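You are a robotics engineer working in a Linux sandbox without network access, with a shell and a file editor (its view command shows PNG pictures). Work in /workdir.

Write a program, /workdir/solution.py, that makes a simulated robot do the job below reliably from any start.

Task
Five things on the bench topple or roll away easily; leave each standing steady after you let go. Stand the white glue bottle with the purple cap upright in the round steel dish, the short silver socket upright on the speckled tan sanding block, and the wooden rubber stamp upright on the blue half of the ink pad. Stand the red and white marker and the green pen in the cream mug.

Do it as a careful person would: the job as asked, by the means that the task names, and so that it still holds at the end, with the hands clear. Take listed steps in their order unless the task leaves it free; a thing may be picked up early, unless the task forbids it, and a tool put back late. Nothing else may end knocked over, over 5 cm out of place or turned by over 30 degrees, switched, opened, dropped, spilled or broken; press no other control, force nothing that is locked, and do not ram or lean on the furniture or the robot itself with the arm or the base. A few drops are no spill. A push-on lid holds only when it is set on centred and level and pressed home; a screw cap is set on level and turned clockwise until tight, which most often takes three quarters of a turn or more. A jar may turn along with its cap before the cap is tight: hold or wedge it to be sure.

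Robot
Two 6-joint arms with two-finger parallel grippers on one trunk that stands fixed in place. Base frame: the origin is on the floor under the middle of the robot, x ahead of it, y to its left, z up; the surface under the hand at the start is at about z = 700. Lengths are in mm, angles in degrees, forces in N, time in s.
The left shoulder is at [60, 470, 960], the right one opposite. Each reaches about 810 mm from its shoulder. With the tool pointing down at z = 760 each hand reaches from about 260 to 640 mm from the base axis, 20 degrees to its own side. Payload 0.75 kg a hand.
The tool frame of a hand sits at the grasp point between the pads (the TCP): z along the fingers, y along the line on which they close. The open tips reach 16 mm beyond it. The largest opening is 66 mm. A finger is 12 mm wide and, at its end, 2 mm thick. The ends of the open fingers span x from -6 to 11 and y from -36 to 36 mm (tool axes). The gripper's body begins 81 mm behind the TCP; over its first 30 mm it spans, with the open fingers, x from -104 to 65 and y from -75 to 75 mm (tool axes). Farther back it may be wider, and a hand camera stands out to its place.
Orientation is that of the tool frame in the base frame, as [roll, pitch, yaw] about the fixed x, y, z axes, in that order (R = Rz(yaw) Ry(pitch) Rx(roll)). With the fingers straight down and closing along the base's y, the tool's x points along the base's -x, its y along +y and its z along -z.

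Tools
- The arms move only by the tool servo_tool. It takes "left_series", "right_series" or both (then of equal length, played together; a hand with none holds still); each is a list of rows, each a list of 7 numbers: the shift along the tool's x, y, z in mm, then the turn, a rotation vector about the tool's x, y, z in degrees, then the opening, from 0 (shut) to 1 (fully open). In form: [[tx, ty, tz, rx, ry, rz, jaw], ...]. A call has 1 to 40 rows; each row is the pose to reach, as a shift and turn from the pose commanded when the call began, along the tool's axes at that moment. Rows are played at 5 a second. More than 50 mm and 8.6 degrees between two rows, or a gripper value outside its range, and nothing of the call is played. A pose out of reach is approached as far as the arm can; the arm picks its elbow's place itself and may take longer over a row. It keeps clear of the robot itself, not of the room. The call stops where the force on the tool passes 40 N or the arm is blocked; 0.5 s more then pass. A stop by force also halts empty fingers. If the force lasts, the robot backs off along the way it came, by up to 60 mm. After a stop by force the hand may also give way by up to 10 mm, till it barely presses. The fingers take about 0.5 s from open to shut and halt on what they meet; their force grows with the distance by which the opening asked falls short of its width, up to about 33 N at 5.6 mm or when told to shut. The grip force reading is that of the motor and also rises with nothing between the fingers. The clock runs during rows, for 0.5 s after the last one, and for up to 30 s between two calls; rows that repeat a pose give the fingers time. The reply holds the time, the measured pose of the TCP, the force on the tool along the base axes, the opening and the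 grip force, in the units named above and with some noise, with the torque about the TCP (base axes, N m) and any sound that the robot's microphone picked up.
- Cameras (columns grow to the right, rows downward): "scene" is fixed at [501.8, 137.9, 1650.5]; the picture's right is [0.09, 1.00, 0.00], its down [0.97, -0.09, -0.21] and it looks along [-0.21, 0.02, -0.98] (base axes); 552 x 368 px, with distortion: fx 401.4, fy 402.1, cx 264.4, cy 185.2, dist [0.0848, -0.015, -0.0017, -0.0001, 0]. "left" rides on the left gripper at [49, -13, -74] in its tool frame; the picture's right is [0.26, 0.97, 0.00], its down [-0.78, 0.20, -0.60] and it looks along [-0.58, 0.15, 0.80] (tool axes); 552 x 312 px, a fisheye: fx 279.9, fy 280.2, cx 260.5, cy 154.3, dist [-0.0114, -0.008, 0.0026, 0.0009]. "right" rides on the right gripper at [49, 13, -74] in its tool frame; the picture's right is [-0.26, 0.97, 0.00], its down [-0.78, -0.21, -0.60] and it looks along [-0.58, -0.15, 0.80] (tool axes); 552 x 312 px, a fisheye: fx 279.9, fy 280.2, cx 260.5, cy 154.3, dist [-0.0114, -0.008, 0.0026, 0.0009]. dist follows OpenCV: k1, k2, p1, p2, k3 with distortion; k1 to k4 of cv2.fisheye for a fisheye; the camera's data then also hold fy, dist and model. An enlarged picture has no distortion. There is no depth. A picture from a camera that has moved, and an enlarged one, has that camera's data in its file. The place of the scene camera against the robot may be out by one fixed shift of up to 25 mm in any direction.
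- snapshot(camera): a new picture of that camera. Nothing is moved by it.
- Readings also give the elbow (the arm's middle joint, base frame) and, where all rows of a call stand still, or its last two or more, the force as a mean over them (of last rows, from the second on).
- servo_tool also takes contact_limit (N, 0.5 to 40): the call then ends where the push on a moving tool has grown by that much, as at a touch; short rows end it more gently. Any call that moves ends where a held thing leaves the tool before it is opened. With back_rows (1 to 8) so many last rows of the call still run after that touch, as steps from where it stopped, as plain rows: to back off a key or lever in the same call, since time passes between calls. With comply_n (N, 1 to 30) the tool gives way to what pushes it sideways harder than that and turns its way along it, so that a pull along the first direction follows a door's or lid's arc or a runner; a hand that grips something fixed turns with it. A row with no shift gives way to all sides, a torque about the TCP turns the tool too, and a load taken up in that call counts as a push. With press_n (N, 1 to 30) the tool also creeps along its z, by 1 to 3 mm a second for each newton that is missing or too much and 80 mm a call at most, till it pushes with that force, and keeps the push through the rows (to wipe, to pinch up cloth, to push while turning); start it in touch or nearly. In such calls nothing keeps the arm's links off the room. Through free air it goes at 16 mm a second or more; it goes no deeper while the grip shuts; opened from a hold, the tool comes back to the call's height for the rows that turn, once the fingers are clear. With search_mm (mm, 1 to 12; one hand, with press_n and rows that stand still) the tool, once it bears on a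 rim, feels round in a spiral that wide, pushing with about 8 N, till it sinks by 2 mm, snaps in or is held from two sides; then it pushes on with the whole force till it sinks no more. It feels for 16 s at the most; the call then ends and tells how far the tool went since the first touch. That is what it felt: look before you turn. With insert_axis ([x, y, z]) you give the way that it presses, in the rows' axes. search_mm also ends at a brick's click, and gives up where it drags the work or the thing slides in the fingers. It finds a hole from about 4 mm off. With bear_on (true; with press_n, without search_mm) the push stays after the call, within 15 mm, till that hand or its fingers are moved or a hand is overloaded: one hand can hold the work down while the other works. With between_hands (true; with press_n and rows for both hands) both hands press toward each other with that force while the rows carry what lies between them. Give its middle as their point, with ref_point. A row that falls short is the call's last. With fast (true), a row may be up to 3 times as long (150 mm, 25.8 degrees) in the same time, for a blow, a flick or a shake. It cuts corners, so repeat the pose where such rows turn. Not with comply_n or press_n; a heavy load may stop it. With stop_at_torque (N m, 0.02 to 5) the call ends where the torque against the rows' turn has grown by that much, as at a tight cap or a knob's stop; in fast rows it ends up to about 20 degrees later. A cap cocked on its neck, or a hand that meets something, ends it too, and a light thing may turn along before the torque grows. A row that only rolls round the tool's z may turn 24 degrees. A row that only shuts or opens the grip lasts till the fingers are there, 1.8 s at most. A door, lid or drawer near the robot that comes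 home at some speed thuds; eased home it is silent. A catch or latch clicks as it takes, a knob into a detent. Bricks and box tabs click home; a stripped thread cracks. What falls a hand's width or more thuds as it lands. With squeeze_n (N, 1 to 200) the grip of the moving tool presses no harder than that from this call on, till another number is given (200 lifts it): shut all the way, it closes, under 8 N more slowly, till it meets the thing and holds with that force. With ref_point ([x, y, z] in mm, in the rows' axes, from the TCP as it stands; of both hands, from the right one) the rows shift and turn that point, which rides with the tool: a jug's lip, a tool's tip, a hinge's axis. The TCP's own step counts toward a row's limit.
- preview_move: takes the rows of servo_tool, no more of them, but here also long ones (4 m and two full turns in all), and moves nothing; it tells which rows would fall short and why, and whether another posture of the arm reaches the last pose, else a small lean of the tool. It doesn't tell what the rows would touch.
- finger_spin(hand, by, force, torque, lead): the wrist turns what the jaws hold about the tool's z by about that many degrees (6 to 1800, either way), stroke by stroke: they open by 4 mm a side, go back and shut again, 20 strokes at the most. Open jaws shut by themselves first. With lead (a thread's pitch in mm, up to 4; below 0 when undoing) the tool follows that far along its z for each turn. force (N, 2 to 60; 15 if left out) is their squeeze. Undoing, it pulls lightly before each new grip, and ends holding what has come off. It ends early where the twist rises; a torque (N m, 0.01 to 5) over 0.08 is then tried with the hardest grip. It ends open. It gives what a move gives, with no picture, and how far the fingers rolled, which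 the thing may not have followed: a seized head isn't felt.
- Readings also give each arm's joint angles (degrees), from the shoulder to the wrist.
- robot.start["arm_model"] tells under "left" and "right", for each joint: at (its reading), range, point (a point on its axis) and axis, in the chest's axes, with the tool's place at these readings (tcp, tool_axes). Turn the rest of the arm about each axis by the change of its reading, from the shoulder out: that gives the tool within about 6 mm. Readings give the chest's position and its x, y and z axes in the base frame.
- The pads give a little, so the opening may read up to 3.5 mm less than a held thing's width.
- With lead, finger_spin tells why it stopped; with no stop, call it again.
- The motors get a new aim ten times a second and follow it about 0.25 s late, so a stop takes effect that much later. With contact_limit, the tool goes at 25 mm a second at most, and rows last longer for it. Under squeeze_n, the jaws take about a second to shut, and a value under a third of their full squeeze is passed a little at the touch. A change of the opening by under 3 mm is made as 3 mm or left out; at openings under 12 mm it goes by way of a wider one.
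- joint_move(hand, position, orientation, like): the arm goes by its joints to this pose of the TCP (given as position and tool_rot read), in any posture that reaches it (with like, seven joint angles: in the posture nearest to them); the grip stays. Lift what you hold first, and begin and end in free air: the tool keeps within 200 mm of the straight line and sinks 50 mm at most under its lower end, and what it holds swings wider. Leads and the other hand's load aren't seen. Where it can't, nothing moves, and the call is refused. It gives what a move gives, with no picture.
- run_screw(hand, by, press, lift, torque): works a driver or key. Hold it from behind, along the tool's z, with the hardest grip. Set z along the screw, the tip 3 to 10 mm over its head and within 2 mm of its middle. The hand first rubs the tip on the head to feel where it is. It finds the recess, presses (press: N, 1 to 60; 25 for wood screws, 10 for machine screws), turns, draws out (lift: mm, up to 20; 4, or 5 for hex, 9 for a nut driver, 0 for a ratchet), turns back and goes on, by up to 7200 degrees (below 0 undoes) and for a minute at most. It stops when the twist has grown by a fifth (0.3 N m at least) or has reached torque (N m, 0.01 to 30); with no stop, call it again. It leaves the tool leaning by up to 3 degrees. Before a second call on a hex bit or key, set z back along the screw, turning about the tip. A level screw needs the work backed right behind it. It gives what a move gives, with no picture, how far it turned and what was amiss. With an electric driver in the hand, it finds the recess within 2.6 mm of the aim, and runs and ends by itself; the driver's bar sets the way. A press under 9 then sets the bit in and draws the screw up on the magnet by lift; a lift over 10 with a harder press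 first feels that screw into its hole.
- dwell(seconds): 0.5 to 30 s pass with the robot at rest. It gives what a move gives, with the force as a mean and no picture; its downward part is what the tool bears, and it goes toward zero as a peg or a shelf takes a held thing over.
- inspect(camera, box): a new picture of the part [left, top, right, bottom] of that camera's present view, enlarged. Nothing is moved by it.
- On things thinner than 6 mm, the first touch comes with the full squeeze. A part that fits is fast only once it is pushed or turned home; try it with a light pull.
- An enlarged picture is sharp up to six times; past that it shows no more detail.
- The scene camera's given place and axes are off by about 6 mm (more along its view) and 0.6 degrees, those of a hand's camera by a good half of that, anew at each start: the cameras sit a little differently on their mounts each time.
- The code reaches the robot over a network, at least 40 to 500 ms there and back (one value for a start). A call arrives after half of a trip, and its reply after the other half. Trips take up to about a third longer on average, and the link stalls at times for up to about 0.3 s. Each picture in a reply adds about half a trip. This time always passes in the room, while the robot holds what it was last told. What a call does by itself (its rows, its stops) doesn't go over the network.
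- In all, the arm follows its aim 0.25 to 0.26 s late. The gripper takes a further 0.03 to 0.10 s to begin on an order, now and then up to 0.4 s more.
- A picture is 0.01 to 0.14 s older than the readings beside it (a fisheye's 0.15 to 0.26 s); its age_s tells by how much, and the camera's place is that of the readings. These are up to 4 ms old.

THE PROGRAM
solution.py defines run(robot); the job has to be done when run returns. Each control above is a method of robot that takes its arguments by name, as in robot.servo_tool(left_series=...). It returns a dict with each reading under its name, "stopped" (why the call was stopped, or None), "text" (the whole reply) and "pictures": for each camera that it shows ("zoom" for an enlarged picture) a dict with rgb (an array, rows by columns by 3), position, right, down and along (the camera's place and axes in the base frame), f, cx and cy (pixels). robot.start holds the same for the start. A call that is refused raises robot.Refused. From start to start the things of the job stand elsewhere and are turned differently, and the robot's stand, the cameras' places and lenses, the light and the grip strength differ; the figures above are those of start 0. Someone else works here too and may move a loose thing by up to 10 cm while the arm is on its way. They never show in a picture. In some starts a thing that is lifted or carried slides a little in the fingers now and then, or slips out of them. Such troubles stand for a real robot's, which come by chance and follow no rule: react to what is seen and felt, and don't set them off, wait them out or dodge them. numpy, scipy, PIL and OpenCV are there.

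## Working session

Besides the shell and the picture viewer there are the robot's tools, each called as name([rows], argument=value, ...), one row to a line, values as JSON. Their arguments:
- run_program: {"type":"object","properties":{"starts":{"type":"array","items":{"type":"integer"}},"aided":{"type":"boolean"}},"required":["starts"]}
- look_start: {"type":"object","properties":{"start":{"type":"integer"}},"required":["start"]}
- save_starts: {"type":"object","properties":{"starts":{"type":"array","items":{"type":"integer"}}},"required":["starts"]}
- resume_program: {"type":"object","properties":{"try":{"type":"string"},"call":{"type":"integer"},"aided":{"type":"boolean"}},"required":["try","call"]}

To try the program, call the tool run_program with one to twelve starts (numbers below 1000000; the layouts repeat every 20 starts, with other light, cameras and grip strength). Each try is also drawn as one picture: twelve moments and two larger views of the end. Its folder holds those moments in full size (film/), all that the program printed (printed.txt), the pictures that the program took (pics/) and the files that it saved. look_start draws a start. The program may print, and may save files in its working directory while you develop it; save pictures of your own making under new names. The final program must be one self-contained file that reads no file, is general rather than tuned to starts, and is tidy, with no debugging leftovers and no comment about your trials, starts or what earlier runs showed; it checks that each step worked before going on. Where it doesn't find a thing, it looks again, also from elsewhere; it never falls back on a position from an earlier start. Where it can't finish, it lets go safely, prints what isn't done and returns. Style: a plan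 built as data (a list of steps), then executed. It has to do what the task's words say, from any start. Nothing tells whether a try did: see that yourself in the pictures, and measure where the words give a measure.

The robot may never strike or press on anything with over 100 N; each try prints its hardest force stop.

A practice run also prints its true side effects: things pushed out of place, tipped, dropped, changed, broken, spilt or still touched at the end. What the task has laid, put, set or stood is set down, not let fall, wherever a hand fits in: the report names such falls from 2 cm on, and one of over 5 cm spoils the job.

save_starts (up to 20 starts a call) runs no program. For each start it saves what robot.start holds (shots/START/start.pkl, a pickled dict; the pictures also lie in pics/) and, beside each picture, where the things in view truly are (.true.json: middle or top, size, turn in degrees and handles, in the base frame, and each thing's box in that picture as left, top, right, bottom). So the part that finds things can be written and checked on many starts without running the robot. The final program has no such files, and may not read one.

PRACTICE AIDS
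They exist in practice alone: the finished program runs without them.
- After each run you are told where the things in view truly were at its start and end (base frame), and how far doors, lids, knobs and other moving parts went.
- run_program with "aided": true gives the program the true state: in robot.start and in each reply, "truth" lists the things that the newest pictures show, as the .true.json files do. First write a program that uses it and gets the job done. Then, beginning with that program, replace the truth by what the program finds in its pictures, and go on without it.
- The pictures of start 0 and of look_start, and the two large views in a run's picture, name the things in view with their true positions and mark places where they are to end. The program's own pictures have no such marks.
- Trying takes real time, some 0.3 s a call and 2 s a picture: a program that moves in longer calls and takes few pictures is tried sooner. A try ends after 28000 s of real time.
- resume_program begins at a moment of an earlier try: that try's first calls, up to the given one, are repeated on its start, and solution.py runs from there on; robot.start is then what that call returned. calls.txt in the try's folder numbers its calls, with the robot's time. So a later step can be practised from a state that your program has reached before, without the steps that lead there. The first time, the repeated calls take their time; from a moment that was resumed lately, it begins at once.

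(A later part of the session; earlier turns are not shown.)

```bash
cd /workdir && cat src/e_arm.py
```

```text
# --------------------------------------------------------------------------------------- arm

FULL_GAP = 66.0
FULL_SQUEEZE, LIGHT_SQUEEZE = 200, 10
DOWN = turn(y=180)
FINGERTIP = np.array([4.0, 0.0, 16.0])
# joint angle minus its command: a sag and a friction, each a constant plus a share of the torque
SAG = np.array([[0, 0.085, -0.355, 0, 0, 0], [0, 0.157, 0.196, 0.3, 0.3, 0]])
FRICTION = np.array([[0.16, 0.486, 0.2, 0.2, 0.27, 0.19], [0, 0.087, 0.07, 0, 0, 0]])
SOFTNESS = np.array([0.25, 0.36, 0.21])    # of the first three joints, in degrees per N m
STRETCHED = 68.0    # below this elbow angle, shoulder and elbow friction together read as nearly 40 N
TOUCH = 3.8         # a torque (N m) against the shoulder that is more than its friction
LEAST_STEP = np.array([0.04, 0.04, 0.05, 0.15, 0.15, 0.3])
# what sets the true hand off from its reading: the map's shift and turn, joint offsets, joint flex
ERROR_SIZE = np.array([15, 15, 6, 0.6, 0.6, 0.6, 0.8, 0.8, 0.8, 2.5, 2.5, 2.5, 0, 0.12, 0.15, 0.5, 0.5, 0])
ERROR_DRIFT = np.repeat([0.4, 0, 0.02, 0.05, 0, 0], 3)     # how these change for each 8 degrees of joint travel


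def finger(gap, side):
    """The corners of a finger in the tool frame."""
    rows = ((16, (-0.8, 8.9), (0, 2.3)), (-14, (-11.4, 14.75), (2.9, 15.7)), (-55, (-26, 28), (6, 27)))
    return np.array([(x, side * (gap / 2 + y), z) for z, xs, ys in rows for x in xs for y in ys])


def hand_balls(gap):
    """Balls (x, y, z, radius) that fill the hand, the fingers first."""
    fingers = [(x, side * (gap / 2 + y), z, radius) for side in (-1, 1) for x, y, z, radius in (
        (4, 2, 11, 5.5), (3, 4, 2, 8), (2, 8, -11, 12), (1, 12, -27, 16), (-10, 15, -48, 17), (12, 15, -48, 17))]
    body = [(0, y, -90, 24) for y in (-54, -27, 0, 27, 54)]
    body += [(0, side * (gap / 2 + 10), -68, 23) for side in (-1, 1)]
    body += [(-9, 0, -118, 38), (-50, 0, -127, 20), (-87, -8, -118, 32), (-87, 8, -118, 32), (48, 0, -88, 23),
             (0, 0, -160, 36), (0, 0, -200, 45)]
    return np.array(fingers + body, float)


class Arm:
    """One arm: where its hand truly is, and how to bring it to a pose in spite of its soft joints."""

    def __init__(self, robot, side):
        self.robot, self.side = robot, side
        self.sign = 1 if side == "left" else -1
        self.shoulder = np.array([60.0, 470.0 * self.sign, 960.0])
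        self.rest = shift(45, 280 * self.sign, 1080) @ turn(z=-95 * self.sign) @ DOWN
        self.error, self.doubt = np.zeros(18), np.diag(ERROR_SIZE ** 2)
        self.heading, self.trim = np.zeros(6), np.zeros((3, 6))
        self.held, self.hold, self.may_swing = None, None, False
        self.opening, self.squeeze = FULL_GAP, FULL_SQUEEZE
        self.note(robot.start)
        self.commanded = self.reading
        self.mount = np.linalg.inv(self.reading) @ camera_pose(robot.start["pictures"][side])
        self.lens, self.finger_views, self.last_seen = self.mount, [], None

    def note(self, reply):
        self.reading = shift(*reply[f"{self.side}_position"])
        self.reading[:3, :3] = Rotation.from_euler("xyz", reply[f"{self.side}_tool_rot"], degrees=True).as_matrix()
        self.gap = reply[f"{self.side}_finger_gap"]
        self.force = reply.get(f"{self.side}_mean force", reply[f"{self.side}_ft_force"])

    @property
    def joints(self):
        return inverse(self.shoulder, self.reading)

    @property
    def pose(self):
        return self.true_pose(self.joints, self.error)

    def torque(self, q):
        return gravity(self.shoulder, q, KINDS[self.held].load if self.held else 0.0)

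    @staticmethod
    def base(error):
        """The robot's base frame in the frame of the map."""
        pivot = shift(400, 0, BENCH)
        return nudged(pivot, error[:6]) @ np.linalg.inv(pivot)

    def true_pose(self, q, error):
        return self.base(error) @ forward(self.shoulder, q + error[6:12] + error[12:] * self.torque(q))[0]

    def joints_for(self, T):
        q = inverse(self.shoulder, np.linalg.inv(self.base(self.error)) @ T) - self.error[6:12]
        return q - self.error[12:] * self.torque(q)

    def balls(self, q, gap):
        """Centres and radii of balls that fill the hand and the forearm at these joint angles."""
        hand = hand_balls(gap)
        points = carried(self.base(self.error), forward(self.shoulder, q)[1])
        share = np.linspace(0, 0.8, 5)[:, None]
        forearm = points[..., 2:3, :] * (1 - share) + points[..., 3:4, :] * share
        centres = np.concatenate([carried(self.true_pose(q, self.error), hand[:, :3]), forearm], -2)
        return centres, np.r_[hand[:, 3], np.full(5, 45.0)]

    def cover(self, view):
        """Close the pixels of the scene camera's view that this arm and its load may hide."""
        centres, radii = self.balls(self.joints, self.gap)
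        margin = 30.0 if self.last_seen is None else 8.0
        for pixel, size in zip(view.project(centres), (radii + margin) * view.f / view.depth(centres)):
            cv2.circle(view.open, pixel.round().astype(int), int(size), 0, -1)
        view.paint(view.open, np.vstack([self.shoulder, centres[-5:]]), 0, 55 + margin)
        self.cover_load(view, self.pose)

    def cover_load(self, view, tool):
        if self.held:
            for _, points in KINDS[self.held].parts:
                view.paint(view.open, carried(tool @ self.hold, points), 0, 5.0)

    # ---- seeing

    def look(self, bench_map):
        """The view of the hand's camera, put in its true place by the bench's grain; None if that fails."""
        picture = self.robot.inspect(camera=self.side, box=[80, 0, 440, 240])["pictures"]["zoom"]
        self.reading = camera_pose(picture) @ np.linalg.inv(self.mount)
        if not self.held and len(self.finger_views) < 3:
            self.finger_views.append((picture, self.gap))
            self.place_lens()
        q, tool = self.joints, self.pose
        if self.last_seen is not None:
            self.doubt += np.diag(ERROR_DRIFT ** 2) * (0.5 + np.abs(q - self.last_seen).sum() / 8)
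        view = view_of(picture, tool @ self.lens)
        for side in (-1, 1):
            view.paint(view.open, carried(tool, finger(self.gap, side)), 0, 2.0)
        if self.held and not KINDS[self.held].rings:
            self.watch_load(view, tool)
        self.cover_load(view, tool)
        guess = view.pose
        for reach in (70,) if self.last_seen is None else (25, 60):
            noise = bench_map.register(view, view.open, reach)
            if noise is not None and self.believe(q, guess, view.pose, noise):
                view.pose = self.pose @ self.lens
                return view
            view.pose = guess
        return None

    def watch_load(self, view, tool):
        """Follow the held thing if it has slid down or, taken lying, has swung between the fingers."""
        kind, pose = KINDS[self.held], tool @ self.hold
        hinge = tool @ shift(*FINGERTIP - 5 * UP) @ turn(x=90)
        if self.may_swing:
            swings = {angle: hinge @ turn(z=angle) @ np.linalg.inv(hinge) @ pose for angle in range(-84, 85, 6)}
            gains = {angle: evidence(view, kind, swung) for angle, swung in swings.items()}
            angle, width = max(gains, key=gains.get), kind.width * view.f / view.depth(hinge[:3, 3])
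            if gains[angle] > max(gains[-6], gains[0], gains[6]) + 0.25 * width ** 2:
                self.hold = np.linalg.inv(tool) @ swings[angle]
        else:
            fit = best_near(view, view.open, kind, pose, 1.0, hinge=hinge)
            slid = best_of(best_near(view, view.open, kind, shift(z=-drop) @ pose, 0.6, hinge=hinge)
                           for drop in range(4, 24, 3))
            if slid.score > max(fit.score + 0.06, 0.55):
                self.hold = np.linalg.inv(tool) @ slid.pose

    def believe(self, q, guess, seen, noise):
        """Take in where the camera was seen to be, unless that is too far from the guess."""
        slope = np.array([twist(guess, self.true_pose(q, self.error + step) @ self.lens)
                          for step in 0.01 * np.eye(18)]).T / 0.01
        surprise = twist(guess, seen)
        spread = slope @ self.doubt @ slope.T + noise + np.diag([0.3] * 3 + [0.05] * 3) ** 2
        if surprise @ np.linalg.solve(spread, surprise) > 150:
            return False
        gain = self.doubt @ slope.T @ np.linalg.inv(spread)
        self.error = self.error + gain @ surprise
        self.doubt = self.doubt - gain @ slope @ self.doubt
        self.last_seen = q
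        return True

    def place_lens(self):
        """Find how the camera sits on its mount from the outlines of the dark fingertips."""
        outlines = []
        for picture, gap in self.finger_views:
            points, outward = [], []
            for side in (-1, 1):
                corners = finger(gap, side)
                for a, b, count in ((7, 3, 8), (2, 0, 5), (0, 4, 8)):
                    points.append(np.linspace(corners[a], corners[b], count + 2)[1:-1])
                    x, y = np.diff(view_of(picture, self.mount).project(corners[[a, b]]), axis=0)[0]
                    outward += [side * np.array([-y, x]) / np.hypot(x, y)] * count
            level = blur(np.log(picture["rgb"].max(2) + np.float32(30)), 0.8)
            outlines.append((view_of(picture, self.mount), level, np.vstack(points), np.array(outward)))
        best = np.zeros(3)
        for step, count, across in ((1.0, 10, 4.0), (0.4, 4, 2.5), (0.15, 4, 1.5)):
            shifts = best + grid(*[step * np.arange(-count, count + 1)] * 3)
            score = -1e-4 * (shifts ** 2).sum(1)
            for view, level, points, outward in outlines:
                pixels = view.project(points - shifts[:, None])
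                outside, inside = (cv2.remap(level, np.float32(pixels + way * across * outward), None,
                                             cv2.INTER_LINEAR) for way in (1, -1))
                score += np.tanh((outside - inside) / 0.5).mean(1)
            best = shifts[score.argmax()]
        self.lens = shift(*best) @ self.mount

    # ---- moving

    def command_for(self, q, heading):
        """The pose to command so that the joints, each going its way or slack, stop at q."""
        torque = self.torque(q)
        lag = (SAG[0] + SAG[1] * torque - heading * (FRICTION[0] + FRICTION[1] * np.abs(torque))
               + self.trim[heading.astype(int), range(6)])
        return forward(self.shoulder, q - lag)[0]

    def felt(self):
        """The torques (N m) from outside on the first three joints, friction included, as the force reads."""
        _, points, axes = forward(self.shoulder, self.joints)
        return np.cross(axes[:3], points[3] - points[:3]) @ self.force / 1000

    def command_after_stop(self):
        """The pose that the motors pull toward, told by the force that they read."""
        q = self.joints
        give = np.r_[SOFTNESS * self.felt() - (0, 0.25, 0.1), 0, 0, 0]
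        return forward(self.shoulder, q - SAG[0] - SAG[1] * gravity(self.shoulder, q, 0.0) - give)[0]

    def play(self, commands, openings):
        """Send tool poses and finger gaps as rows; a stop or a lost load is a setback."""
        for first in range(0, len(commands), 40):
            moves = np.linalg.inv(self.commanded) @ np.array(commands[first:first + 40])
            rows = np.c_[moves[:, :3, 3], Rotation.from_matrix(moves[:, :3, :3]).as_rotvec(degrees=True),
                         np.clip(openings[first:first + 40], 0, FULL_GAP) / FULL_GAP]
            reply = self.robot.servo_tool(**{f"{self.side}_series": rows.tolist()}, squeeze_n=self.squeeze)
            self.note(reply)
            trouble = reply["stopped"] or next((key for key in reply if "out of reach" in key), None)
            self.commanded = self.command_after_stop() if trouble else self.commanded @ moves[-1]
            if self.held and self.gap < 0.5 * KINDS[self.held].width:
                trouble, self.held = f"the {self.held} slipped out of the fingers", None
            if trouble and (self.held or "left the tool" not in trouble):
                raise Setback(trouble.split(";")[0])

    def stairs(self, start, end):
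        """Commands that move shoulder and elbow by turns, the lifting one first, with the other slack."""
        first, second = (1, 2) if self.heading[1] < 0 else (2, 1)
        stops = np.linspace(start, end, int(abs(end[1] - start[1]) / 1.2) + 2)
        for before, after in zip(stops, stops[1:]):
            for q, slack in ((np.where(np.arange(6) == second, before, after), second), (after, first)):
                yield from [self.command_for(q, self.heading * (np.arange(6) != slack))] * 2

    def follow(self, path, pace, free=True):
        """Go along joint angles, by at most pace mm a row. A move through free air teaches the friction."""
        q = self.joints
        path = np.vstack([q, path])
        steps = np.maximum(np.linalg.norm(np.diff(forward(self.shoulder, path)[0][:, :3, 3], axis=0), axis=1),
                           np.abs(np.diff(path, axis=0)).sum(1) * 3.5)
        gone = np.r_[0, np.cumsum(steps)]
        phase = np.linspace(0, 1, int(1.6 * gone[-1] / pace) + 3)[1:]
        marks = gone[-1] * (phase - 0.6 * np.sin(2 * np.pi * phase) / (2 * np.pi))
        commands = [self.commanded]
        for aim in np.array([np.interp(marks, gone, angles) for angles in path.T]).T:
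            moves = np.abs(aim - q) > LEAST_STEP
            self.heading = np.where(moves, np.sign(aim - q), self.heading)
            by_turns = aim[2] < STRETCHED and self.heading[1] * self.heading[2] < 0
            for command in self.stairs(q, aim) if by_turns else [self.command_for(aim, self.heading)]:
                commands += list(line(commands[-1], command, 45.0, 8.0)[1:])
            q = np.where(moves, aim, q)
        commands = commands[1:] + commands[-1:] * 2
        self.play(commands, [self.opening] * len(commands))
        if free:
            miss = np.clip(self.joints - path[-1], -0.6, 0.6)
            self.trim += 0.35 * miss
            self.trim[self.heading.astype(int), range(6)] += 0.45 * miss
            self.trim = self.trim.clip(-1.2, 1.2)

    def glide(self, T, pace=12.0, free=True):
        """Go straight to a pose."""
        path = self.joints_for(line(self.pose, T))
        if joint_room(path).min() < -5:
            raise Setback("a pose is out of the arm's reach")
        self.follow(path[1:], pace, free)

    def settle(self, T, tolerance):
        """Go straight to a pose, and make good what the joints' friction leaves over."""
        for _ in range(4):
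            self.glide(T)
            miss = np.linalg.norm(twist(self.pose, T)[:3])
            if miss > 12:
                raise Setback("something is in the hand's way")
            if miss < tolerance:
                return

    def touch_down(self, T, depth):
        """Lower the hand by the shoulder, in small steps, till it stalls on a surface, and ease off.
        Give its height over a pose, or None if it met nothing down to some depth under that."""
        start, q = self.pose, self.joints
        _, points, axes = forward(self.shoulder, q)
        way = np.cross(axes[1], points[3] - points[1])
        weight = (self.torque(q) - gravity(self.shoulder, q, 0.0))[1]
        heights, met = [start[2, 3] - T[2, 3]] * 2, False
        for drop in np.arange(3, heights[0] + depth + 20, 3):
            aim = self.joints_for(shift(*-drop * way / way[2]) @ start)
            aim[2] = q[2]
            self.heading = np.sign(aim - q) * (np.abs(aim - q) > LEAST_STEP)
            self.play([self.command_for(aim, self.heading)] * 3, [self.opening] * 3)
            heights.append(self.pose[2, 3] - T[2, 3])
            met = heights[-3] - heights[-1] < 3.5 and weight - self.felt()[1] > TOUCH
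            if met or heights[-1] < -depth:
                break
        self.heading = np.zeros(6)
        self.play([self.command_for(self.joints, self.heading)] * 2, [self.opening] * 2)
        return heights[-1] if met else None

    def set_fingers(self, opening, pace):
        """Bring the fingers to a gap, by pace mm a row; at 0 they squeeze what they meet."""
        openings = list(spaced(self.gap, opening, pace)[1:]) + [opening] * 3
        self.opening = opening
        self.play([self.commanded] * len(openings), openings)

    def go_to_rest(self):
        """Go to the resting pose by the robot's own joint move, which also renews the commanded pose."""
        angles = Rotation.from_matrix(self.rest[:3, :3]).as_euler("xyz", degrees=True)
        self.note(self.robot.joint_move(hand=self.side, position=self.rest[:3, 3].tolist(),
                                        orientation=angles.tolist()))
        self.commanded, self.heading, self.trim = self.rest, np.zeros(6), self.trim.clip(-0.2, 0.2)
```

```bash
cd /workdir && cat src/f_bench.py
```

```text
# ------------------------------------------------------------------------------------- bench

PLATFORM = brick((0, 182), (-625, 625), (790, 835), 14.0)
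SURE, FAINT = 0.5, 0.25     # the scores of a fit that proves a thing, and that speaks against it
MUG_INSIDE, MUG_RIM = 36.0, 95.0


def middle_of(name, pose):
    return carried(pose, np.array([[0, 0, KINDS[name].cloud[:, 2].max() / 2]]))[0]


def on_map(view, image):
    return view.from_above(image, BenchMap.LOW, BenchMap.SIZE, BENCH)


def patches(mask, least):
    """The connected parts of a mask that have more than some area, the largest first."""
    solid = cv2.morphologyEx(mask, cv2.MORPH_OPEN, np.ones((7, 7)))
    count, labels, stats, _ = cv2.connectedComponentsWithStats(solid)
    areas = stats[:, cv2.CC_STAT_AREA]
    return [np.uint8(labels == k) for k in sorted(range(1, count), key=lambda k: -areas[k]) if areas[k] > least]


def lid_of(view, pad):
    """Points on the ink pad's open lid, which lies to the side where its thin dark rim shows."""
    lines = cv2.dilate(cv2.morphologyEx(view.shade("dark"), cv2.MORPH_TOPHAT, np.ones((15, 15))), np.ones((5, 5)))
    rim = np.vstack([grid(spaced(-52, 52, 4), [105], [12]), grid((-52, 52), spaced(45, 105, 4), [12])])
    side = max((pad, pad @ turn(z=180)), key=lambda pose: cv2.remap(
        lines, np.float32([view.project(carried(pose, rim))]), None, cv2.INTER_NEAREST).mean())
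    return carried(side, brick((-54, 54), (37, 107), (6, 12)))


class Bench:
    """What is known of the bench: its grain, where the things are, and what else is in the way."""

    def __init__(self, robot, arms):
        self.robot, self.arms = robot, arms
        self.eye = camera_pose(robot.start["pictures"]["scene"])
        self.map = BenchMap()
        self.poses, self.false_alarms = {}, {}
        self.clutter, self.room = np.zeros((0, 3)), np.zeros(BenchMap.SIZE)
        self.leeway = 0                 # how far a hand that has no other way may nudge the mug
        self.top = self.beyond = None   # masks on the map: the bench top, and what is seen to lie off it
        self.first_view, self.first_poses = None, {}

    def scene_view(self, about=None):
        """An enlarged view from the scene camera of all the bench, or of the part about a point."""
        plain = view_of(self.robot.start["pictures"]["scene"], self.eye)
        size = np.array(plain.rgb.shape[1::-1])
        tile = (size * 0.36).astype(int)
        if about is None:
            corners = grid((0, 0.5, 1), (0, 0.5, 1), [0])[:, :2] * (size - tile)
            corners = [c for c in corners
                       if plain.on_level(c + grid((0, 1), (0, 1), [0])[:, :2] * tile, BENCH)[:, 0].max() > 200]
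        else:
            corners = [np.clip(plain.project(about) - tile / 2, 0, size - tile)]
        boxes = [np.r_[corner, corner + tile].astype(int).tolist() for corner in corners]
        view = stitched([self.robot.inspect(camera="scene", box=box)["pictures"]["zoom"] for box in boxes], self.eye)
        view.paint(view.open, PLATFORM - (20, 0, 0), 0)
        for arm in self.arms:
            arm.cover(view)
        return view

    def survey(self):
        """With the arms at rest, find every thing anew, and map the bench round them."""
        view = self.scene_view()
        if self.first_view is None:
            self.outline(view)
            for name in KINDS:
                self.locate(view, name)
            self.scale(view)
        self.outline(view)
        for name in KINDS:
            self.locate(view, name)
        if self.first_view is None:
            self.first_view, self.first_poses = view, dict(self.poses)
        self.take_stock(view)

    def bare(self, view, names, margin):
        """The open pixels of a view that some things, each with a margin, don't cover."""
        mask = view.open.copy()
        for name in names:
            for _, points in KINDS[name].parts:
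                view.paint(mask, carried(self.poses[name], points), 0, margin)
        return mask

    def outline(self, view):
        """Note how far the bench top reaches."""
        grey = np.uint8(blur(view.shade("cream"), 3.0) < 0.6) & view.open
        view.paint(grey, PLATFORM, 0, 8.0)
        seen = np.uint8(BenchMap.grain(view, grey, BenchMap.LOW, BenchMap.SIZE)[1])
        plain = sum(patches(seen, 9000) or [np.ones_like(seen)])
        self.top = cv2.fillConvexPoly(np.zeros_like(seen), cv2.convexHull(cv2.findNonZero(plain)), 1)
        self.beyond = on_map(view, cv2.erode(view.open, np.ones((41, 41)))) > cv2.dilate(self.top, np.ones((61, 61)))

    def scale(self, view):
        """Raise or lower the scene camera till the dish and the ink pad come out at their sizes."""
        def moved(pose, lift):
            return shift(*(pose[:2, 3] - self.eye[:2, 3]) * lift / (self.eye[2, 3] - BENCH)) @ pose

        lifts, scores = np.arange(-42.0, 43, 6), []
        for lift in lifts:
            view.pose = shift(z=lift) @ self.eye
            scores.append(sum(refit(view, view.open, KINDS[name], moved(self.poses[name], lift)).score
                              for name in ("dish", "pad") if name in self.poses))
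        lift = np.average(lifts, weights=np.exp((np.array(scores) - np.max(scores)) / 0.03))
        self.poses = {name: moved(pose, lift) for name, pose in self.poses.items()}
        self.eye = view.pose = shift(z=lift) @ self.eye

    def take_stock(self, view):
        """Note the free room on the bench top, and take whatever else is on it for an obstacle."""
        free = self.top & sum(patches(self.map.add(view, self.bare(view, self.poses, 6.0)), 1500))
        bare = self.bare(view, self.poses, 22.0)    # clear of the things' shadows too
        self.room = cv2.distanceTransform(free, cv2.DIST_L2, 5)
        stuff = self.top & on_map(view, bare) & (1 - cv2.dilate(free, np.ones((11, 11))))
        thick = cv2.distanceTransform(stuff, cv2.DIST_L2, 5)[::6, ::6]
        spots = np.argwhere(thick > 3)
        lid = lid_of(view, self.poses["pad"]) if "pad" in self.poses else np.zeros((1, 3))
        clutter = [lid, np.c_[BenchMap.LOW + 6 * spots, BENCH + np.minimum(4 * thick[tuple(spots.T)], 35)]]
        white = np.uint8(on_map(view, view.shade("white") * bare) > 0.4) & self.top & (1 - free)
        for patch in patches(cv2.morphologyEx(white, cv2.MORPH_CLOSE, np.ones((15, 15))), 1200):
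            nearest = min(BenchMap.LOW + np.argwhere(patch)[::5] - self.eye[:2, 3], key=np.linalg.norm)
            foot = self.eye[:2, 3] + nearest * (1 + 35 / max(np.linalg.norm(nearest), 1))
            if np.linalg.norm(foot - lid.mean(0)[:2]) > 105:    # no glare on the lid, so a tall spray bottle
                clutter.append(lathed((52, 0), (52, 275), (1, 275)) + (*foot, BENCH))
        self.clutter = np.vstack(clutter)

    def usable(self, view, name):
        """The pixels of a view where neither the robot nor another thing may hide this thing."""
        mask = self.bare(view, self.poses.keys() - {name, "dish", "pad", dict(PLAN).get(name)}, 1.5)
        if dict(PLAN).get(name) == "mug" and "mug" in self.poses:
            wall = np.zeros_like(mask)
            view.paint(wall, carried(self.poses["mug"], KINDS["mug"].parts[0][1]), 1)
            view.paint(wall, carried(self.poses["mug"], circle(MUG_INSIDE, MUG_RIM, 24)), 0)
            mask &= 1 - wall
        return mask

    def seated(self, view, name, pose):
        """A pose seen as if on the bench, raised along the line of sight onto what lies under it."""
        kind = KINDS[name]
        key = carried(pose, kind.parts[0][1]).mean(0)

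        def raised(height):
            return shift(*view.on_level(view.project(key), key[2] + height) - key) @ pose

        if not kind.stands and "mug" in self.poses:
            mouth = np.zeros_like(view.open)
            view.paint(mouth, carried(self.poses["mug"], circle(MUG_INSIDE + 3, MUG_RIM, 24)), 1)
            if refit(view, mouth & view.open, kind, pose).score > FAINT:     # it hides the mug, so it lies across it
                return raised(MUG_RIM)
        for support in self.poses.keys() & ({"dish", "block", "pad"} if kind.grips else ()):
            seat = raised(KINDS[support].seat)
            outline = cv2.convexHull(np.float32(carried(self.poses[support], KINDS[support].cloud)[:, :2]))
            if cv2.pointPolygonTest(outline, middle_of(name, seat)[:2], False) > 0:
                return seat
        return pose

    def credit(self, view, usable, name, fit):
        """How far a fit is to be trusted: less if it is partly hidden or doesn't stand free, and not at
        all if it lies off the bench, or on something that was there while the thing was elsewhere."""
        kind, middle = KINDS[name], middle_of(name, fit.pose)
        if self.beyond[tuple(np.clip(middle[:2] - BenchMap.LOW, 0, BenchMap.SIZE - 1).astype(int))]:
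            return 0.0
        if (name in self.first_poses and np.linalg.norm(middle - middle_of(name, self.first_poses[name])) > 45
                and refit(self.first_view, self.first_view.open, kind, fit.pose).score > 0.75 * fit.score):
            return 0.0
        if name == "socket":
            corner = view.on_level(view.project(middle), BENCH)[:2] - 40
            plain = BenchMap.grain(view, usable, corner, (81, 81))[1][tuple(np.int32(circle(26, 0, 40) + 40).T[:2])]
            return fit.shown * (0.8 if fit.pose[2, 3] > BENCH + 20 else 0.45 + 0.35 * plain.mean())
        return min(1, 0.55 + fit.shown / 2) * (1 - 1.5 * spill(view, usable, kind, fit.pose) if kind.grips else 1)

    def spot(self, view, usable, name):
        """The best fit of a thing anywhere in a view: on the bench, on another thing or in the mug."""
        kind = KINDS[name]
        fits = [refit(view, usable, kind, self.seated(view, name, fit.pose)) for fit in search(view, usable, kind)]
        fits = [Sighting(fit.pose, fit.score * self.credit(view, usable, name, fit), fit.shown)
                for fit in fits if fit.score > FAINT]
        if not kind.stands and "mug" in self.poses:
            fit = best_of(best_near(view, usable, kind, pose, 1.2) for pose in stances(name, self.poses["mug"]))
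            fits.append(Sighting(fit.pose, 1.7 * fit.score, fit.shown))     # the mug shades and crowds it
        return best_of(fits)

    def locate(self, view, name):
        """Renew a thing's pose from a view. One that isn't where it was, and isn't found, is forgotten."""
        usable, near = self.usable(view, name), NOTHING
        if name in self.poses:
            near = refit(view, usable, KINDS[name], self.poses[name])
            if near.score > 0.62 and np.linalg.norm(twist(self.poses[name], near.pose)[:3]) < 8:
                self.poses[name] = near.pose
                return
        far = self.spot(view, usable, name)
        if far.score > max(near.score + 0.03, 0.45):
            self.poses[name] = far.pose
        elif near.score > FAINT + 0.1:
            self.poses[name] = near.pose
        elif near.shown > 0.4 and not self.is_done(name, "mug"):    # seen end on, a pen shows next to nothing
            self.poses.pop(name, None)

    def verdict(self, view, name):
        """Whether a view shows a thing where it is believed to be; None if it can't tell."""
        kind, pose = KINDS[name], self.poses[name]
        points = carried(pose, kind.parts[0][1])
        slant = (view.pose[2, 3] - points[:, 2].mean()) / np.linalg.norm(points.mean(0) - view.pose[:3, 3])
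        if view.depth(points).min() < 30 or slant < (0.45 if kind.rings else 0.15):
            return None
        fit = refit(view, self.usable(view, name), kind, pose)
        if fit.shown < (0.35 if kind.grips else 0.09):
            return None
        score = fit.score / min(1, 2 * fit.shown)
        away = np.linalg.norm(middle_of(name, fit.pose) - middle_of(name, pose))
        if name == "socket" and score < SURE and view.depth(points).mean() < 135:
            return None     # in the hand's shadow it takes on the grey of the bench
        if score < FAINT or (score > SURE and away > (9 if fit.shown > 0.7 else 12)):
            return False
        if fit.shown > 0.8 and score > 0.65 and view.depth(points).mean() < 300:
            self.poses[name] = fit.pose
        return True if score > SURE and (fit.shown > 0.35 or away < 5) else None

    def trace(self, view, name, least):
        """Take a thing to be where a view shows it best, if that is close by; give how far it has moved."""
        fit = self.spot(view, self.usable(view, name), name)
        away = np.linalg.norm(middle_of(name, fit.pose) - middle_of(name, self.poses[name]))
        if fit.score < least or away > 140:
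            return None
        self.poses[name] = fit.pose
        return away

    def glance(self, arm, name):
        """Look from a hand, and from above if need be; tell whether a thing is still in its place."""
        view = arm.look(self.map)
        here = view and self.verdict(view, name)
        if here:
            return True
        middle = middle_of(name, self.poses[name])
        above = self.scene_view(middle)
        from_above = self.verdict(above, name)
        if from_above or np.linalg.norm(self.false_alarms.get(name, 0) - middle) < 5:
            return True
        gone = here is False or from_above is False
        for each in filter(None, (above, view)):
            away = self.trace(each, name, SURE if gone else 0.65)
            if away is not None:
                return away < 9
        if gone:
            self.false_alarms[name] = middle
            del self.poses[name]
        return not gone

    def review(self, point, but):
        """Look from above at the other things about a point; tell whether none is seen to have moved."""
        view = self.scene_view(point)
        doubtful = [name for name in self.poses
                    if name != but and not self.is_done(name, "mug") and self.verdict(view, name) is False]
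        return max([self.trace(view, name, SURE) or 0 for name in doubtful], default=0) < 12

    def obstacles(self, arm, without=()):
        """A tree of points on all that an arm has to keep off, but for some things."""
        parked = brick((0, 125), np.array([150, 420]) * -arm.sign, (1055, 1300), 25.0)
        slim = 1 - self.leeway / MUG_INSIDE * (1 - UP)
        clouds = [carried(pose, KINDS[name].cloud * (slim if name == "mug" else 1))
                  for name, pose in self.poses.items() if name not in without]
        robot = carried(arm.base(arm.error), np.vstack([PLATFORM, parked]))
        return cKDTree(np.vstack(clouds + [robot, self.clutter]))

    def is_done(self, name, where):
        """Whether a thing was last seen standing wholly on its place."""
        if name not in self.poses or where not in self.poses:
            return False
        pose = np.linalg.inv(self.poses[where]) @ self.poses[name]
        if where == "mug":
            return abs(pose[2, 2]) > 0.5 and np.linalg.norm(middle_of(name, pose)[:2]) < MUG_INSIDE
        cloud = KINDS[name].cloud
        foot = np.abs(carried(pose, cloud[cloud[:, 2] < 1])[:, :2])
        inside = {"dish": np.hypot(*foot.T) < 62, "block": foot < (55, 31), "pad": foot < (50, 31)}[where].all()
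        return inside and pose[2, 2] > 0.99 and abs(pose[2, 3] - KINDS[where].seat) < 7


def stances(name, mug):
    """Poses of a pen that stands in the mug on one end or the other: leaning on the rim, or upright."""
    radius, length = KINDS[name].width / 2, KINDS[name].cloud[:, 2].max()
    reach, floor = MUG_INSIDE - radius - 1, KINDS["mug"].seat
    feet = grid(*[range(-24, 25, 8)] * 2, [floor]) if name == "marker" else ()     # its ends are flat
    poses = [shift(*foot) for foot in feet if np.hypot(*foot[:2]) < reach]
    for x, y in reach * np.array([(-1, 0), (-0.6, 0.8), (-0.6, -0.8), (-0.35, 0)]):
        lean = np.degrees([np.arctan2(-y, reach - x), np.arctan2(np.hypot(reach - x, y), MUG_RIM - floor)])
        leaning = shift(x, y, floor + radius / 2) @ turn(z=lean[0]) @ turn(y=lean[1])
        poses += [turn(z=angle) @ leaning for angle in range(0, 360, 15)]
    return [shift(*mug[:3, 3]) @ pose @ end for pose in poses for end in (np.eye(4), shift(z=length) @ turn(x=180))]
```

```bash
cd /workdir && cat src/g_plan.py src/h_job.py
```

```text
# ---------------------------------------------------------------------------------- planning

APPROACH = 90.0     # the hand comes in, and leaves, straight along its fingers over this length
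FINGER_BALLS = 12


@dataclass
class Move:
    """A way for one arm to take a thing to a new pose."""

    arm: Arm
    hold: np.ndarray    # the thing's pose in the tool frame
    opening: float      # the gap of the fingers as they come in
    goal: np.ndarray    # the pose in which the thing is let go
    cost: float
    way: np.ndarray = None      # the tool's poses, if the thing isn't carried but tipped up on the bench


def grasps(name, pose):
    """Tool poses that take a thing as it rests now, with the gap to come in by and a cost for each."""
    kind, found = KINDS[name], []
    upright, level = pose[2, 2] > 0.9, carried(pose, kind.cloud)[:, 2].min()
    for rank, height in enumerate(kind.grips):
        grip = carried(pose, np.array([[0, 0, height]]))[0]
        if upright:
            floor = level + kind.lowest_tip
            choices = grid(range(0, 360, 15), (-20, -8, 4, 14, 24, 34, 44, 54, 64), [0])
        else:
            floor = level + (3.0 if kind.stands else 0.0)
            along = np.degrees(np.arctan2(pose[1, 2], pose[0, 2]))
            choices = grid((along, along + 180), np.arange(-30, 61, 7.5), (0, -10, 10, -20, 20))
        for yaw, tilt, roll in choices:
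            opening = kind.width + (24 if upright or kind.stands else 20 if roll == 0 else 13)
            R = turn(z=yaw) @ turn(x=roll) @ turn(y=-tilt) @ DOWN
            ends = grid((-4.9, 4.9), (-opening / 2 - 2, opening / 2 + 2), [0])
            depth = min(13.0 if upright else 9.0, (grip[2] - floor + carried(R, ends)[:, 2].min()) / -R[2, 2])
            if depth > 0.3:
                cost = 0.25 * rank + (roll / 18) ** 2 + 0.5 * ramp(-depth, -5, 0)
                cost += ((tilt - 8) / (80 if tilt > 8 else 25)) ** 2 if upright else (tilt / 70) ** 2
                found.append((shift(*grip) @ R @ shift(*(depth * UP - FINGERTIP)), opening, cost))
    return [np.array(column) for column in zip(*found)]


def goals_on(where, place):
    """Poses in which a thing may be let go on its place, and a cost for each."""
    seat = place @ shift(z=KINDS[where].seat)
    if where == "pad":
        choices = grid((0, -10, 10), [0], (0, -8, 8, 172, 180, 188))
        costs = np.abs(choices[:, 0]) / 20 + 0.3 * (choices[:, 2] % 180 > 0)
    else:
        choices = grid(*([(0, -15, 15, -30, 30), (0, -7, 7)] if where == "block" else [[0], [0]]), range(0, 360, 15))
        costs = (choices[:, 0] / 20) ** 2 + np.abs(choices[:, 1]) / 12
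    return np.array([seat @ shift(x, y) @ turn(z=angle) for x, y, angle in choices]), costs


def goals_in_mug(bench, name, by_top):
    """Poses of a pen that stands in the mug, clear of its wall and the other pen, and a cost for each."""
    kind, mug = KINDS[name], bench.poses["mug"]
    length, radius = kind.cloud[:, 2].max(), kind.width / 2
    choices = grid(range(0, 360, 15), (10, 18), range(17))
    offsets = np.vstack([np.zeros(3), circle(11, 0, 4), circle(20, 0, 12)])
    end = np.eye(4) if by_top else shift(z=length) @ turn(y=180)
    poses = np.array([shift(*mug[:3, 3] + offsets[int(k)]) @ turn(z=yaw) @ shift(z=KINDS["mug"].seat + 44)
                      @ turn(x=lean) @ shift(z=-42 / np.cos(np.radians(lean))) for yaw, lean, k in choices])
    axis = carried(poses, np.outer(np.linspace(0, 90, 10), UP))
    room = MUG_INSIDE - radius - np.linalg.norm(axis[..., :2] - mug[:2, 3], axis=-1).max(1)
    for other, pose in bench.poses.items():
        if other != name and bench.is_done(other, "mug"):
            tree = cKDTree(carried(pose, KINDS[other].cloud))
            swept = np.concatenate([axis + lift * UP for lift in range(0, 100, 12)], 1)
            room = np.minimum(room, tree.query(swept)[0].min(1) - radius)
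    good = room > min(4.0, room.max() - 2)
    return poses[good] @ end, ramp(-room[good], -14, 0) * 2


def hover_height(where):
    """How far over its goal a thing is brought before it is lowered."""
    return {"dish": 60.0, "mug": 112.0}.get(where, 36.0)


def posture_cost(arm, poses):
    """A cost for reaching tool poses; infinite beyond the joints' limits."""
    q = arm.joints_for(poses)
    room = joint_room(q)
    cost = 1.5 * ramp(-room, -16, 0) ** 2 + 0.3 * (q[..., 3] / 90) ** 2 + 0.15 * (q[..., 5] / 120) ** 2
    return np.where(room > 0, cost + ramp(-q[..., 2], -STRETCHED - 6, -STRETCHED + 16), np.inf)


def slant_cost(poses):
    """A cost for tool poses whose fingers don't point down."""
    slant = np.degrees(np.arccos(np.clip(-poses[..., 2, 2], -1, 1)))
    return np.where(slant < 76, (slant / 55) ** 2, np.inf)


def clearance(arm, obstacles, q, gap, load=None):
    """The room that hand, forearm and load (points in the tool frame) have at each of some postures."""
    centres, radii = arm.balls(q, gap)
    room = np.minimum(obstacles.query(centres, distance_upper_bound=100)[0], 100) - radii
    over_bench = centres[..., FINGER_BALLS:, 2] - radii[FINGER_BALLS:] - BENCH
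    room = np.minimum(room.min(-1), over_bench.min(-1))
    if load is not None:
        points = carried(arm.true_pose(q, arm.error), load)
        near = np.minimum(obstacles.query(points, distance_upper_bound=50)[0], points[..., 2] - BENCH)
        room = np.minimum(room, near.min(-1))
    return room


def room_cost(arm, obstacles, poses, gap, lift):
    """A cost for the tight spots at tool poses, and on the ways that back off from them or lift them."""
    ways = [poses @ shift(z=-back) for back in np.linspace(0, APPROACH, 5)]
    ways += [shift(z=share * lift) @ poses for share in (0.33, 0.67, 1)]
    q = arm.joints_for(np.array(ways))
    room = clearance(arm, obstacles, q, gap).min(0)
    return np.where((room > 3) & (joint_room(q).min(0) > -2), 3 * ramp(-room, -24, 0) ** 2, np.inf)


def release_gap(name):
    return KINDS[name].width + (22 if KINDS[name].stands else 13)


def best_goal(bench, arm, name, where, holds, costs, goals=None):
    """Among ways to hold a thing, each with its cost, the best one and its goal: (cost, index, goal)."""
    obstacles, kind = bench.obstacles(arm, [name] + [where] * (where in ("block", "pad"))), KINDS[name]
    tcp_height = np.linalg.inv(holds)[:, 2, 3]
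    by_top = tcp_height > kind.cloud[:, 2].max() / 2
    best = (np.inf, None, None)
    for top in np.unique(by_top):
        chosen = np.flatnonzero((by_top == top) & np.isfinite(costs))
        if goals is not None:
            poses, extra = goals, np.zeros(len(goals))
        elif where == "mug":
            poses, extra = goals_in_mug(bench, name, top)
        else:
            poses, extra = goals_on(where, bench.poses[where])
        tools = poses @ np.linalg.inv(holds[chosen])[:, None]
        total = costs[chosen, None] + extra + posture_cost(arm, tools) + slant_cost(tools)
        if where == "mug":
            total += 1.5 * (tools[..., 2, 0] < 0)   # so held, the hand's camera would look past the mug
        order = np.argsort(total, axis=None)[:np.isfinite(total).sum()]
        for batch in np.array_split(order[:3000], 15):
            i, j = np.unravel_index(batch, total.shape)
            if len(batch) == 0 or total[i[0], j[0]] > best[0]:
                break
            full = total[i, j] + room_cost(arm, obstacles, tools[i, j], release_gap(name), hover_height(where))
            k = full.argmin()
            best = min(best, (full[k], chosen[i[k]], poses[j[k]]), key=lambda choice: choice[0])
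    return best


def best_move(bench, name, pose, where, goals=None):
    """The best way for either arm to take a thing from a pose to its place, or to one of some goals."""
    tools, openings, costs = grasps(name, pose)
    moves = []
    for arm in bench.arms:
        total = costs + posture_cost(arm, tools)
        obstacles = bench.obstacles(arm, [name])
        for opening in np.unique(openings):
            some = np.isfinite(total) & (openings == opening)
            if some.any():
                total[some] += room_cost(arm, obstacles, tools[some], opening, 60.0)
        holds = np.linalg.inv(tools) @ pose
        cost, k, goal = best_goal(bench, arm, name, where, holds, total, goals)
        if np.isfinite(cost):
            moves.append(Move(arm, holds[k], openings[k], goal, cost))
    return min(moves, key=lambda move: move.cost, default=None)


def free_spots(bench, name, near):
    """For each of some free spots of the bench, the nearest to a point first, frames turned all ways."""
    spots = BenchMap.LOW + 30 * np.argwhere(bench.room[::30, ::30] > (45 if KINDS[name].stands else 75))
    for other, pose in bench.poses.items():
        if other != name:
            spots = spots[cKDTree(carried(pose, KINDS[other].cloud)[:, :2]).query(spots)[0] > 55]
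    return [np.array([shift(*spot, BENCH) @ turn(z=angle) for angle in range(0, 360, 30)])
            for spot in sorted(spots, key=lambda spot: np.linalg.norm(spot - near))[:20]]


def rest_of(name, pose):
    """The way of resting that is most like a pose."""
    return max(KINDS[name].rests, key=lambda rest: rest[2, :3] @ pose[2, :3])


def tipping_moves(bench, name):
    """Moves that draw a lying thing clear of the others, and tip it up about the edge of its foot.
    The hand may lag behind its turn, as its top pivots between the fingers."""
    kind, pose, parts = KINDS[name], bench.poses[name], np.linspace(0, 1, 19)
    edge, top = shift(y=-kind.lying[0][2, 3]), shift(z=kind.grips[0])
    arc = np.array([edge @ turn(x=-90 * part) @ np.linalg.inv(edge) for part in parts])
    for arm in bench.arms:
        obstacles = bench.obstacles(arm, [name])
        for pull in range(0, 100, 15):
            things = pose @ shift(z=pull) @ arc
            if obstacles.query(carried(things[-1], kind.cloud))[0].min() > 20:
                break
        for tool, opening, cost in zip(*grasps(name, pose)):
            for lag in (0, 20, 40, 60, 90) if abs(tool[2, 1]) < 0.01 else ():
                pivots = np.array([turn(x=lag * part) for part in parts])
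                way = np.array([tool, *things[1:] @ top @ pivots[1:] @ np.linalg.inv(pose @ top) @ tool])
                total = cost + lag / 60 + posture_cost(arm, way).max() + slant_cost(way[-1])
                if np.isfinite(total):
                    total += room_cost(arm, obstacles, way[[0, 1, 6, 12, 18]], opening, 0.0).max()
                    yield Move(arm, np.linalg.inv(tool) @ pose, opening, things[-1], total, way)


def relays(bench, name, where):
    """Moves that bring a thing to a free spot, upright or lying as it does, from which it can go on."""
    pose = bench.poses[name]
    for frames in free_spots(bench, name, (pose[:2, 3] + bench.poses[where][:2, 3]) / 6 + (200, 0)):
        lying = np.split(frames @ rest_of(name, pose), 6) if pose[2, 2] < 0.9 else []
        for goals in [frames] * KINDS[name].stands + lying:
            first = best_move(bench, name, pose, None, goals)
            second = first and best_move(bench, name, first.goal, where)
            if second:
                yield replace(first, cost=first.cost + second.cost + 1.5)


def plan_move(bench, name, where):
    """A move that brings a thing to its place, or else (with None for the place) nearer to that."""
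    pose, direct = bench.poses[name], None
    for bench.leeway in 0, 5, 10, 15:
        if pose[2, 2] < 0.9 and KINDS[name].load > 0.1:     # too heavy to be held level by its top
            moves = list(tipping_moves(bench, name))
        else:
            direct = best_move(bench, name, pose, where)
            moves = [direct] if direct and direct.cost < 6 else [direct, *islice(relays(bench, name, where), 8)]
        move = min(filter(None, moves), key=lambda move: move.cost, default=None)
        if move and move.cost < np.inf:
            return move, where if move is direct else None
    raise Setback("no arm has a clear way to do it")


def route(arm, obstacles, end):
    """Joint angles of a clear way from the hand's pose to another, in three legs: up, across and down."""
    load = carried(arm.hold, KINDS[arm.held].cloud[::7]) if arm.held else None
    lifts = (0, 30, 60, 100, 150, 210)

    def rise(pose, lift):
        straight = arm.joints_for(line(pose, shift(z=lift) @ pose, 10.0))
        by_shoulder = straight[0] - np.outer(np.linspace(0, lift / 11, len(straight)), np.eye(6)[1])
        return straight if joint_room(straight).min() > -4 else by_shoulder

    def legs_from(pose):
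        legs = [rise(pose, lift) for lift in lifts]
        rooms = [clearance(arm, obstacles, leg, arm.opening) for leg in legs]
        return [(lift, leg) for lift, leg, room in zip(lifts, legs, rooms)
                if joint_room(leg).min() > -4 and room.min() > min(room[0] - 3, 12)]

    best = (np.inf, None)
    downs = legs_from(end)
    for lift, up in legs_from(arm.pose):
        for drop, down in downs:
            across = np.linspace(up[-1], down[-1], int(np.abs(up[-1] - down[-1]).max() / 2.5) + 3)
            room = clearance(arm, obstacles, across, arm.opening, load).min()
            if room > 8:
                best = min(best, (lift + drop + 25 * max(0, 30 - room), (up, across, down[::-1])),
                           key=lambda choice: choice[0])
    if best[1] is None:
        raise Setback("no clear way for the arm")
    return [leg for leg in best[1] if np.abs(leg[0] - leg[-1]).max() > 0.2]


# --------------------------------------------------------------------------------------- job

def travel(bench, arm, end):
    for leg in route(arm, bench.obstacles(arm), end):
        arm.follow(leg, 28.0 if arm.held else 40.0)


def look_at(bench, arm, point):
    """A view of the bench about a point, from high over it and past the fingers; None if none can be had."""
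    poses = np.array([shift(*point, BENCH) @ turn(z=yaw) @ turn(y=-tilt) @ DOWN @ shift(56, -15 * arm.sign, -275)
                      for yaw in range(0, 360, 30) for tilt in (-15, 0, 15, 30)])
    costs = posture_cost(arm, poses) + 5 * (1 + poses[:, 2, 2])
    for pose in poses[np.argsort(costs)[:min(np.isfinite(costs).sum(), 5)]]:
        try:
            travel(bench, arm, pose)
        except Setback:
            continue
        view = arm.look(bench.map)
        if view:
            return view
    return None


def seek(bench, name, where):
    """Look from the hands for a thing or its place, if the scene camera doesn't show them."""
    def missing():
        return [each for each in (where, name) if each not in bench.poses]

    first = bench.poses.get(where, shift(400, 0))[:2, 3]
    known = cKDTree([first] + [pose[:2, 3] for pose in bench.poses.values()])
    points = BenchMap.LOW + np.argwhere(bench.top[140:500:150, 150::200]) * (150, 200) + (140, 150)
    points = sorted([first, *points[known.query(points)[0] < 220]], key=lambda point: np.linalg.norm(point - first))
    for arm in sorted(bench.arms, key=lambda arm: -arm.sign * first[1]):
        for point in points:
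            view = missing() and arm.sign * point[1] >= 0 and look_at(bench, arm, point)
            for each in missing() if view else ():
                bench.locate(view, each)
        withdraw(bench, arm)
    if missing():
        raise Setback(f"can't find the {' or the '.join(missing())}")


def pick(bench, name, move):
    """Come up to a thing, looking on the way, and take it."""
    arm, kind = move.arm, KINDS[name]
    first = bench.poses[name]
    grasp = first @ np.linalg.inv(move.hold)

    def target(back):
        now = bench.poses[name]
        change = shift(*(now - first)[:3, 3]) if first[2, 2] > 0.9 else now @ np.linalg.inv(first)
        return change @ grasp @ shift(z=-back)

    def check():
        if not bench.glance(arm, name):
            raise Setback(f"the {name} isn't where it was")

    if arm.last_seen is None and not look_at(bench, arm, (min(first[0, 3], 420), first[1, 3])):
        raise Setback("the hand's camera can't make out the bench")
    arm.set_fingers(move.opening, 30.0)
    travel(bench, arm, target(APPROACH))
    check()
    arm.settle(target(50.0), 4.0)
    check()
    if not bench.review(arm.pose[:3, 3], but=name):
        raise Setback("something else isn't where it was")
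    arm.settle(target(22.0), 3.0)
    check()
    if kind.stands:
        arm.settle(target(0.0), 2.2)
        check()
    else:
        arm.settle(shift(z=7) @ target(0.0), 2.5)
        check()
        arm.touch_down(target(0.0), 5.0)
    arm.set_fingers(max(kind.width - 9, 0), 5.0)
    arm.set_fingers(0.0, 30.0)
    if not -6 < arm.gap - kind.width < 5:
        raise Setback(f"the fingers closed to {arm.gap:.0f} mm, not on the {name}")
    hold = np.linalg.inv(arm.pose) @ bench.poses.pop(name)
    grip = min(carried(hold, np.outer(kind.grips, UP)), key=np.linalg.norm)
    arm.held, arm.hold, arm.may_swing = name, shift(y=-grip[1]) @ hold, first[2, 2] < 0.9


def lift_off(bench, arm):
    """Raise the held thing a little; tell whether it still sits in the fingers as it did."""
    before = arm.hold
    arm.glide(shift(z=14) @ arm.pose, free=False)
    arm.look(bench.map)
    bench.review(arm.pose[:3, 3], but=arm.held)
    return np.linalg.norm(middle_of(arm.held, arm.hold) - middle_of(arm.held, before)) < 7


def let_go(bench, arm, goal):
    """Open the fingers from a thing that has come down at about its goal, and draw back."""
    name = arm.held
    bench.poses[name], arm.held = shift(*(arm.pose @ arm.hold - goal)[:2, 3]) @ goal, None
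    arm.opening = KINDS[name].width + 3
    arm.set_fingers(release_gap(name), 4.0)
    arm.glide(arm.pose @ shift(z=-APPROACH), free=False)


def tip_up(bench, arm, move):
    """Tip the held thing up on the bench, with a grip so light that it can pivot, and let go."""
    way = shift(z=-3) @ arm.pose @ np.linalg.inv(move.way[0]) @ move.way[1:]   # low, so that its foot stays put
    arm.squeeze, arm.hold = LIGHT_SQUEEZE, np.linalg.inv(move.way[-1]) @ move.goal
    try:
        arm.set_fingers(0.0, 30.0)
        arm.follow(arm.joints_for(way), 9.0, free=False)
        let_go(bench, arm, move.goal)
    finally:
        arm.squeeze, arm.held = FULL_SQUEEZE, None


def put(bench, arm, where, goal):
    """Carry the held thing to a goal and let go of it there; False if that has to be planned anew."""
    start, hold = bench.poses[where] if where else np.eye(4), arm.hold

    def target(lift):
        change = (bench.poses[where] - start)[:3, 3] if where else np.zeros(3)
        return shift(*change + lift * UP) @ goal @ np.linalg.inv(arm.hold)

    def as_planned():
        in_place = bench.glance(arm, where) if where else arm.look(bench.map) or True
        return in_place and np.linalg.norm(twist(hold, arm.hold)[3:]) < 10

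    hover = hover_height(where)
    travel(bench, arm, target(hover))
    if not (as_planned() and bench.review(arm.pose[:3, 3], but=where)):
        return False
    for lift in sorted({hover - 10, 26.0}, reverse=True):
        arm.settle(target(lift), 3.0)
        if not as_planned():
            arm.glide(shift(z=hover - lift) @ arm.pose)
            return False
    height = arm.touch_down(target(0.0), {"mug": 5.0, None: 35.0}.get(where, 9.0))
    if where and (where != "mug" if height is None else height > 23):
        arm.glide(target(hover))
        return False
    let_go(bench, arm, goal)
    return True


def deliver(bench, arm, where, origin):
    """Bring the held thing to its place. Follow that if it has been moved, unless it holds another thing."""
    for _ in range(1 if any(bench.is_done(name, where) for name, place in PLAN if place == where) else 4):
        if where not in bench.poses:
            travel(bench, arm, shift(z=40) @ origin)
            bench.locate(bench.scene_view(), where)
        if where not in bench.poses:
            break
        goal = best_goal(bench, arm, arm.held, where, arm.hold[None], np.zeros(1))[2]
        if goal is None:
            break
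        if put(bench, arm, where, goal):
            return
    raise Setback(f"the {where} or the {arm.held} isn't where it was")


def put_aside(bench, arm, origin):
    """Set the held thing down on a free spot near its origin: upright, or as it lay, or else as it hangs."""
    name, hanging = arm.held, DOWN @ arm.hold
    hanging = shift(*-middle_of(name, hanging)[:2], -carried(hanging, KINDS[name].cloud)[:, 2].min()) @ hanging
    for rest in KINDS[name].rests[0], rest_of(name, origin), hanging:
        for frames in free_spots(bench, name, middle_of(name, origin)[:2]):
            cost, _, goal = best_goal(bench, arm, name, None, arm.hold[None], np.zeros(1), frames @ rest)
            try:
                if cost < 3:
                    put(bench, arm, None, goal)
            except Setback as setback:
                print(f"setting it aside: {setback}")
            if not arm.held:
                return


def withdraw(bench, arm):
    """Bring an arm back to its rest, out of the scene camera's view."""
    for _ in range(4):
        try:
            if arm.opening < arm.gap + 1 and not arm.held:
                arm.set_fingers(min(arm.gap + 20, FULL_GAP), 6.0)
            if clearance(arm, bench.obstacles(arm), arm.joints, arm.opening) < 10:
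                arm.glide(arm.pose @ shift(z=-60), free=False)
            travel(bench, arm, arm.true_pose(inverse(arm.shoulder, arm.rest), arm.error))
            arm.go_to_rest()
            return
        except (Setback, arm.robot.Refused) as setback:
            print(f"withdrawing the {arm.side} arm: {setback}")


def attempt(bench, name, where, fussy):
    """One go at a step. Whatever happens, it ends with empty hands at rest."""
    if name not in bench.poses or where not in bench.poses:
        seek(bench, name, where)
        if bench.is_done(name, where):
            return
    if not fussy:
        bench.clutter = bench.clutter[bench.clutter[:, 2] > BENCH + 13]     # the fingers may brush flat things
    move, where = plan_move(bench, name, where)
    arm, origin = move.arm, bench.poses[name]
    try:
        pick(bench, name, move)
        if move.way is not None:
            tip_up(bench, arm, move)
        elif not lift_off(bench, arm) and fussy and origin[2, 2] > 0.9:
            arm.touch_down(origin @ np.linalg.inv(arm.hold), 9.0)
            let_go(bench, arm, origin)
            raise Setback(f"the {name} slid in the fingers, and was set down again")
        elif where:
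            deliver(bench, arm, where, origin @ np.linalg.inv(arm.hold))
        else:
            put(bench, arm, None, move.goal)
    finally:
        if arm.held:
            put_aside(bench, arm, origin)
        bench.poses.setdefault(name, origin)
        withdraw(bench, arm)
    if where == "mug":
        del bench.poses[name]   # it falls against the rim, and counts only once it is seen there


def run(robot):
    arms = [Arm(robot, side) for side in ("left", "right")]
    for arm in sorted(arms, key=lambda arm: -abs(arm.reading[1, 3])):
        arm.go_to_rest()
    bench = Bench(robot, arms)
    tries = dict.fromkeys(PLAN, 0)
    while True:
        bench.survey()
        open_steps = [step for step in PLAN if not bench.is_done(*step)]
        step = min(open_steps, key=lambda step: tries[step] // 3, default=None)     # one that is stuck waits
        if step is None or tries[step] >= TRIES_PER_STEP or any(arm.held for arm in arms):
            break
        tries[step] += 1 if all(name in bench.poses for name in step) else 3
        try:
            attempt(bench, *step, fussy=tries[step] < 4)
        except (Setback, robot.Refused) as setback:
            print(f"{step[0]} to {step[1]}: {setback}")
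    for name, where in open_steps:
        print(f"not done: the {name} isn't standing on or in the {where}")
    if not open_steps:
        print("done: all five things stand in their places")
```

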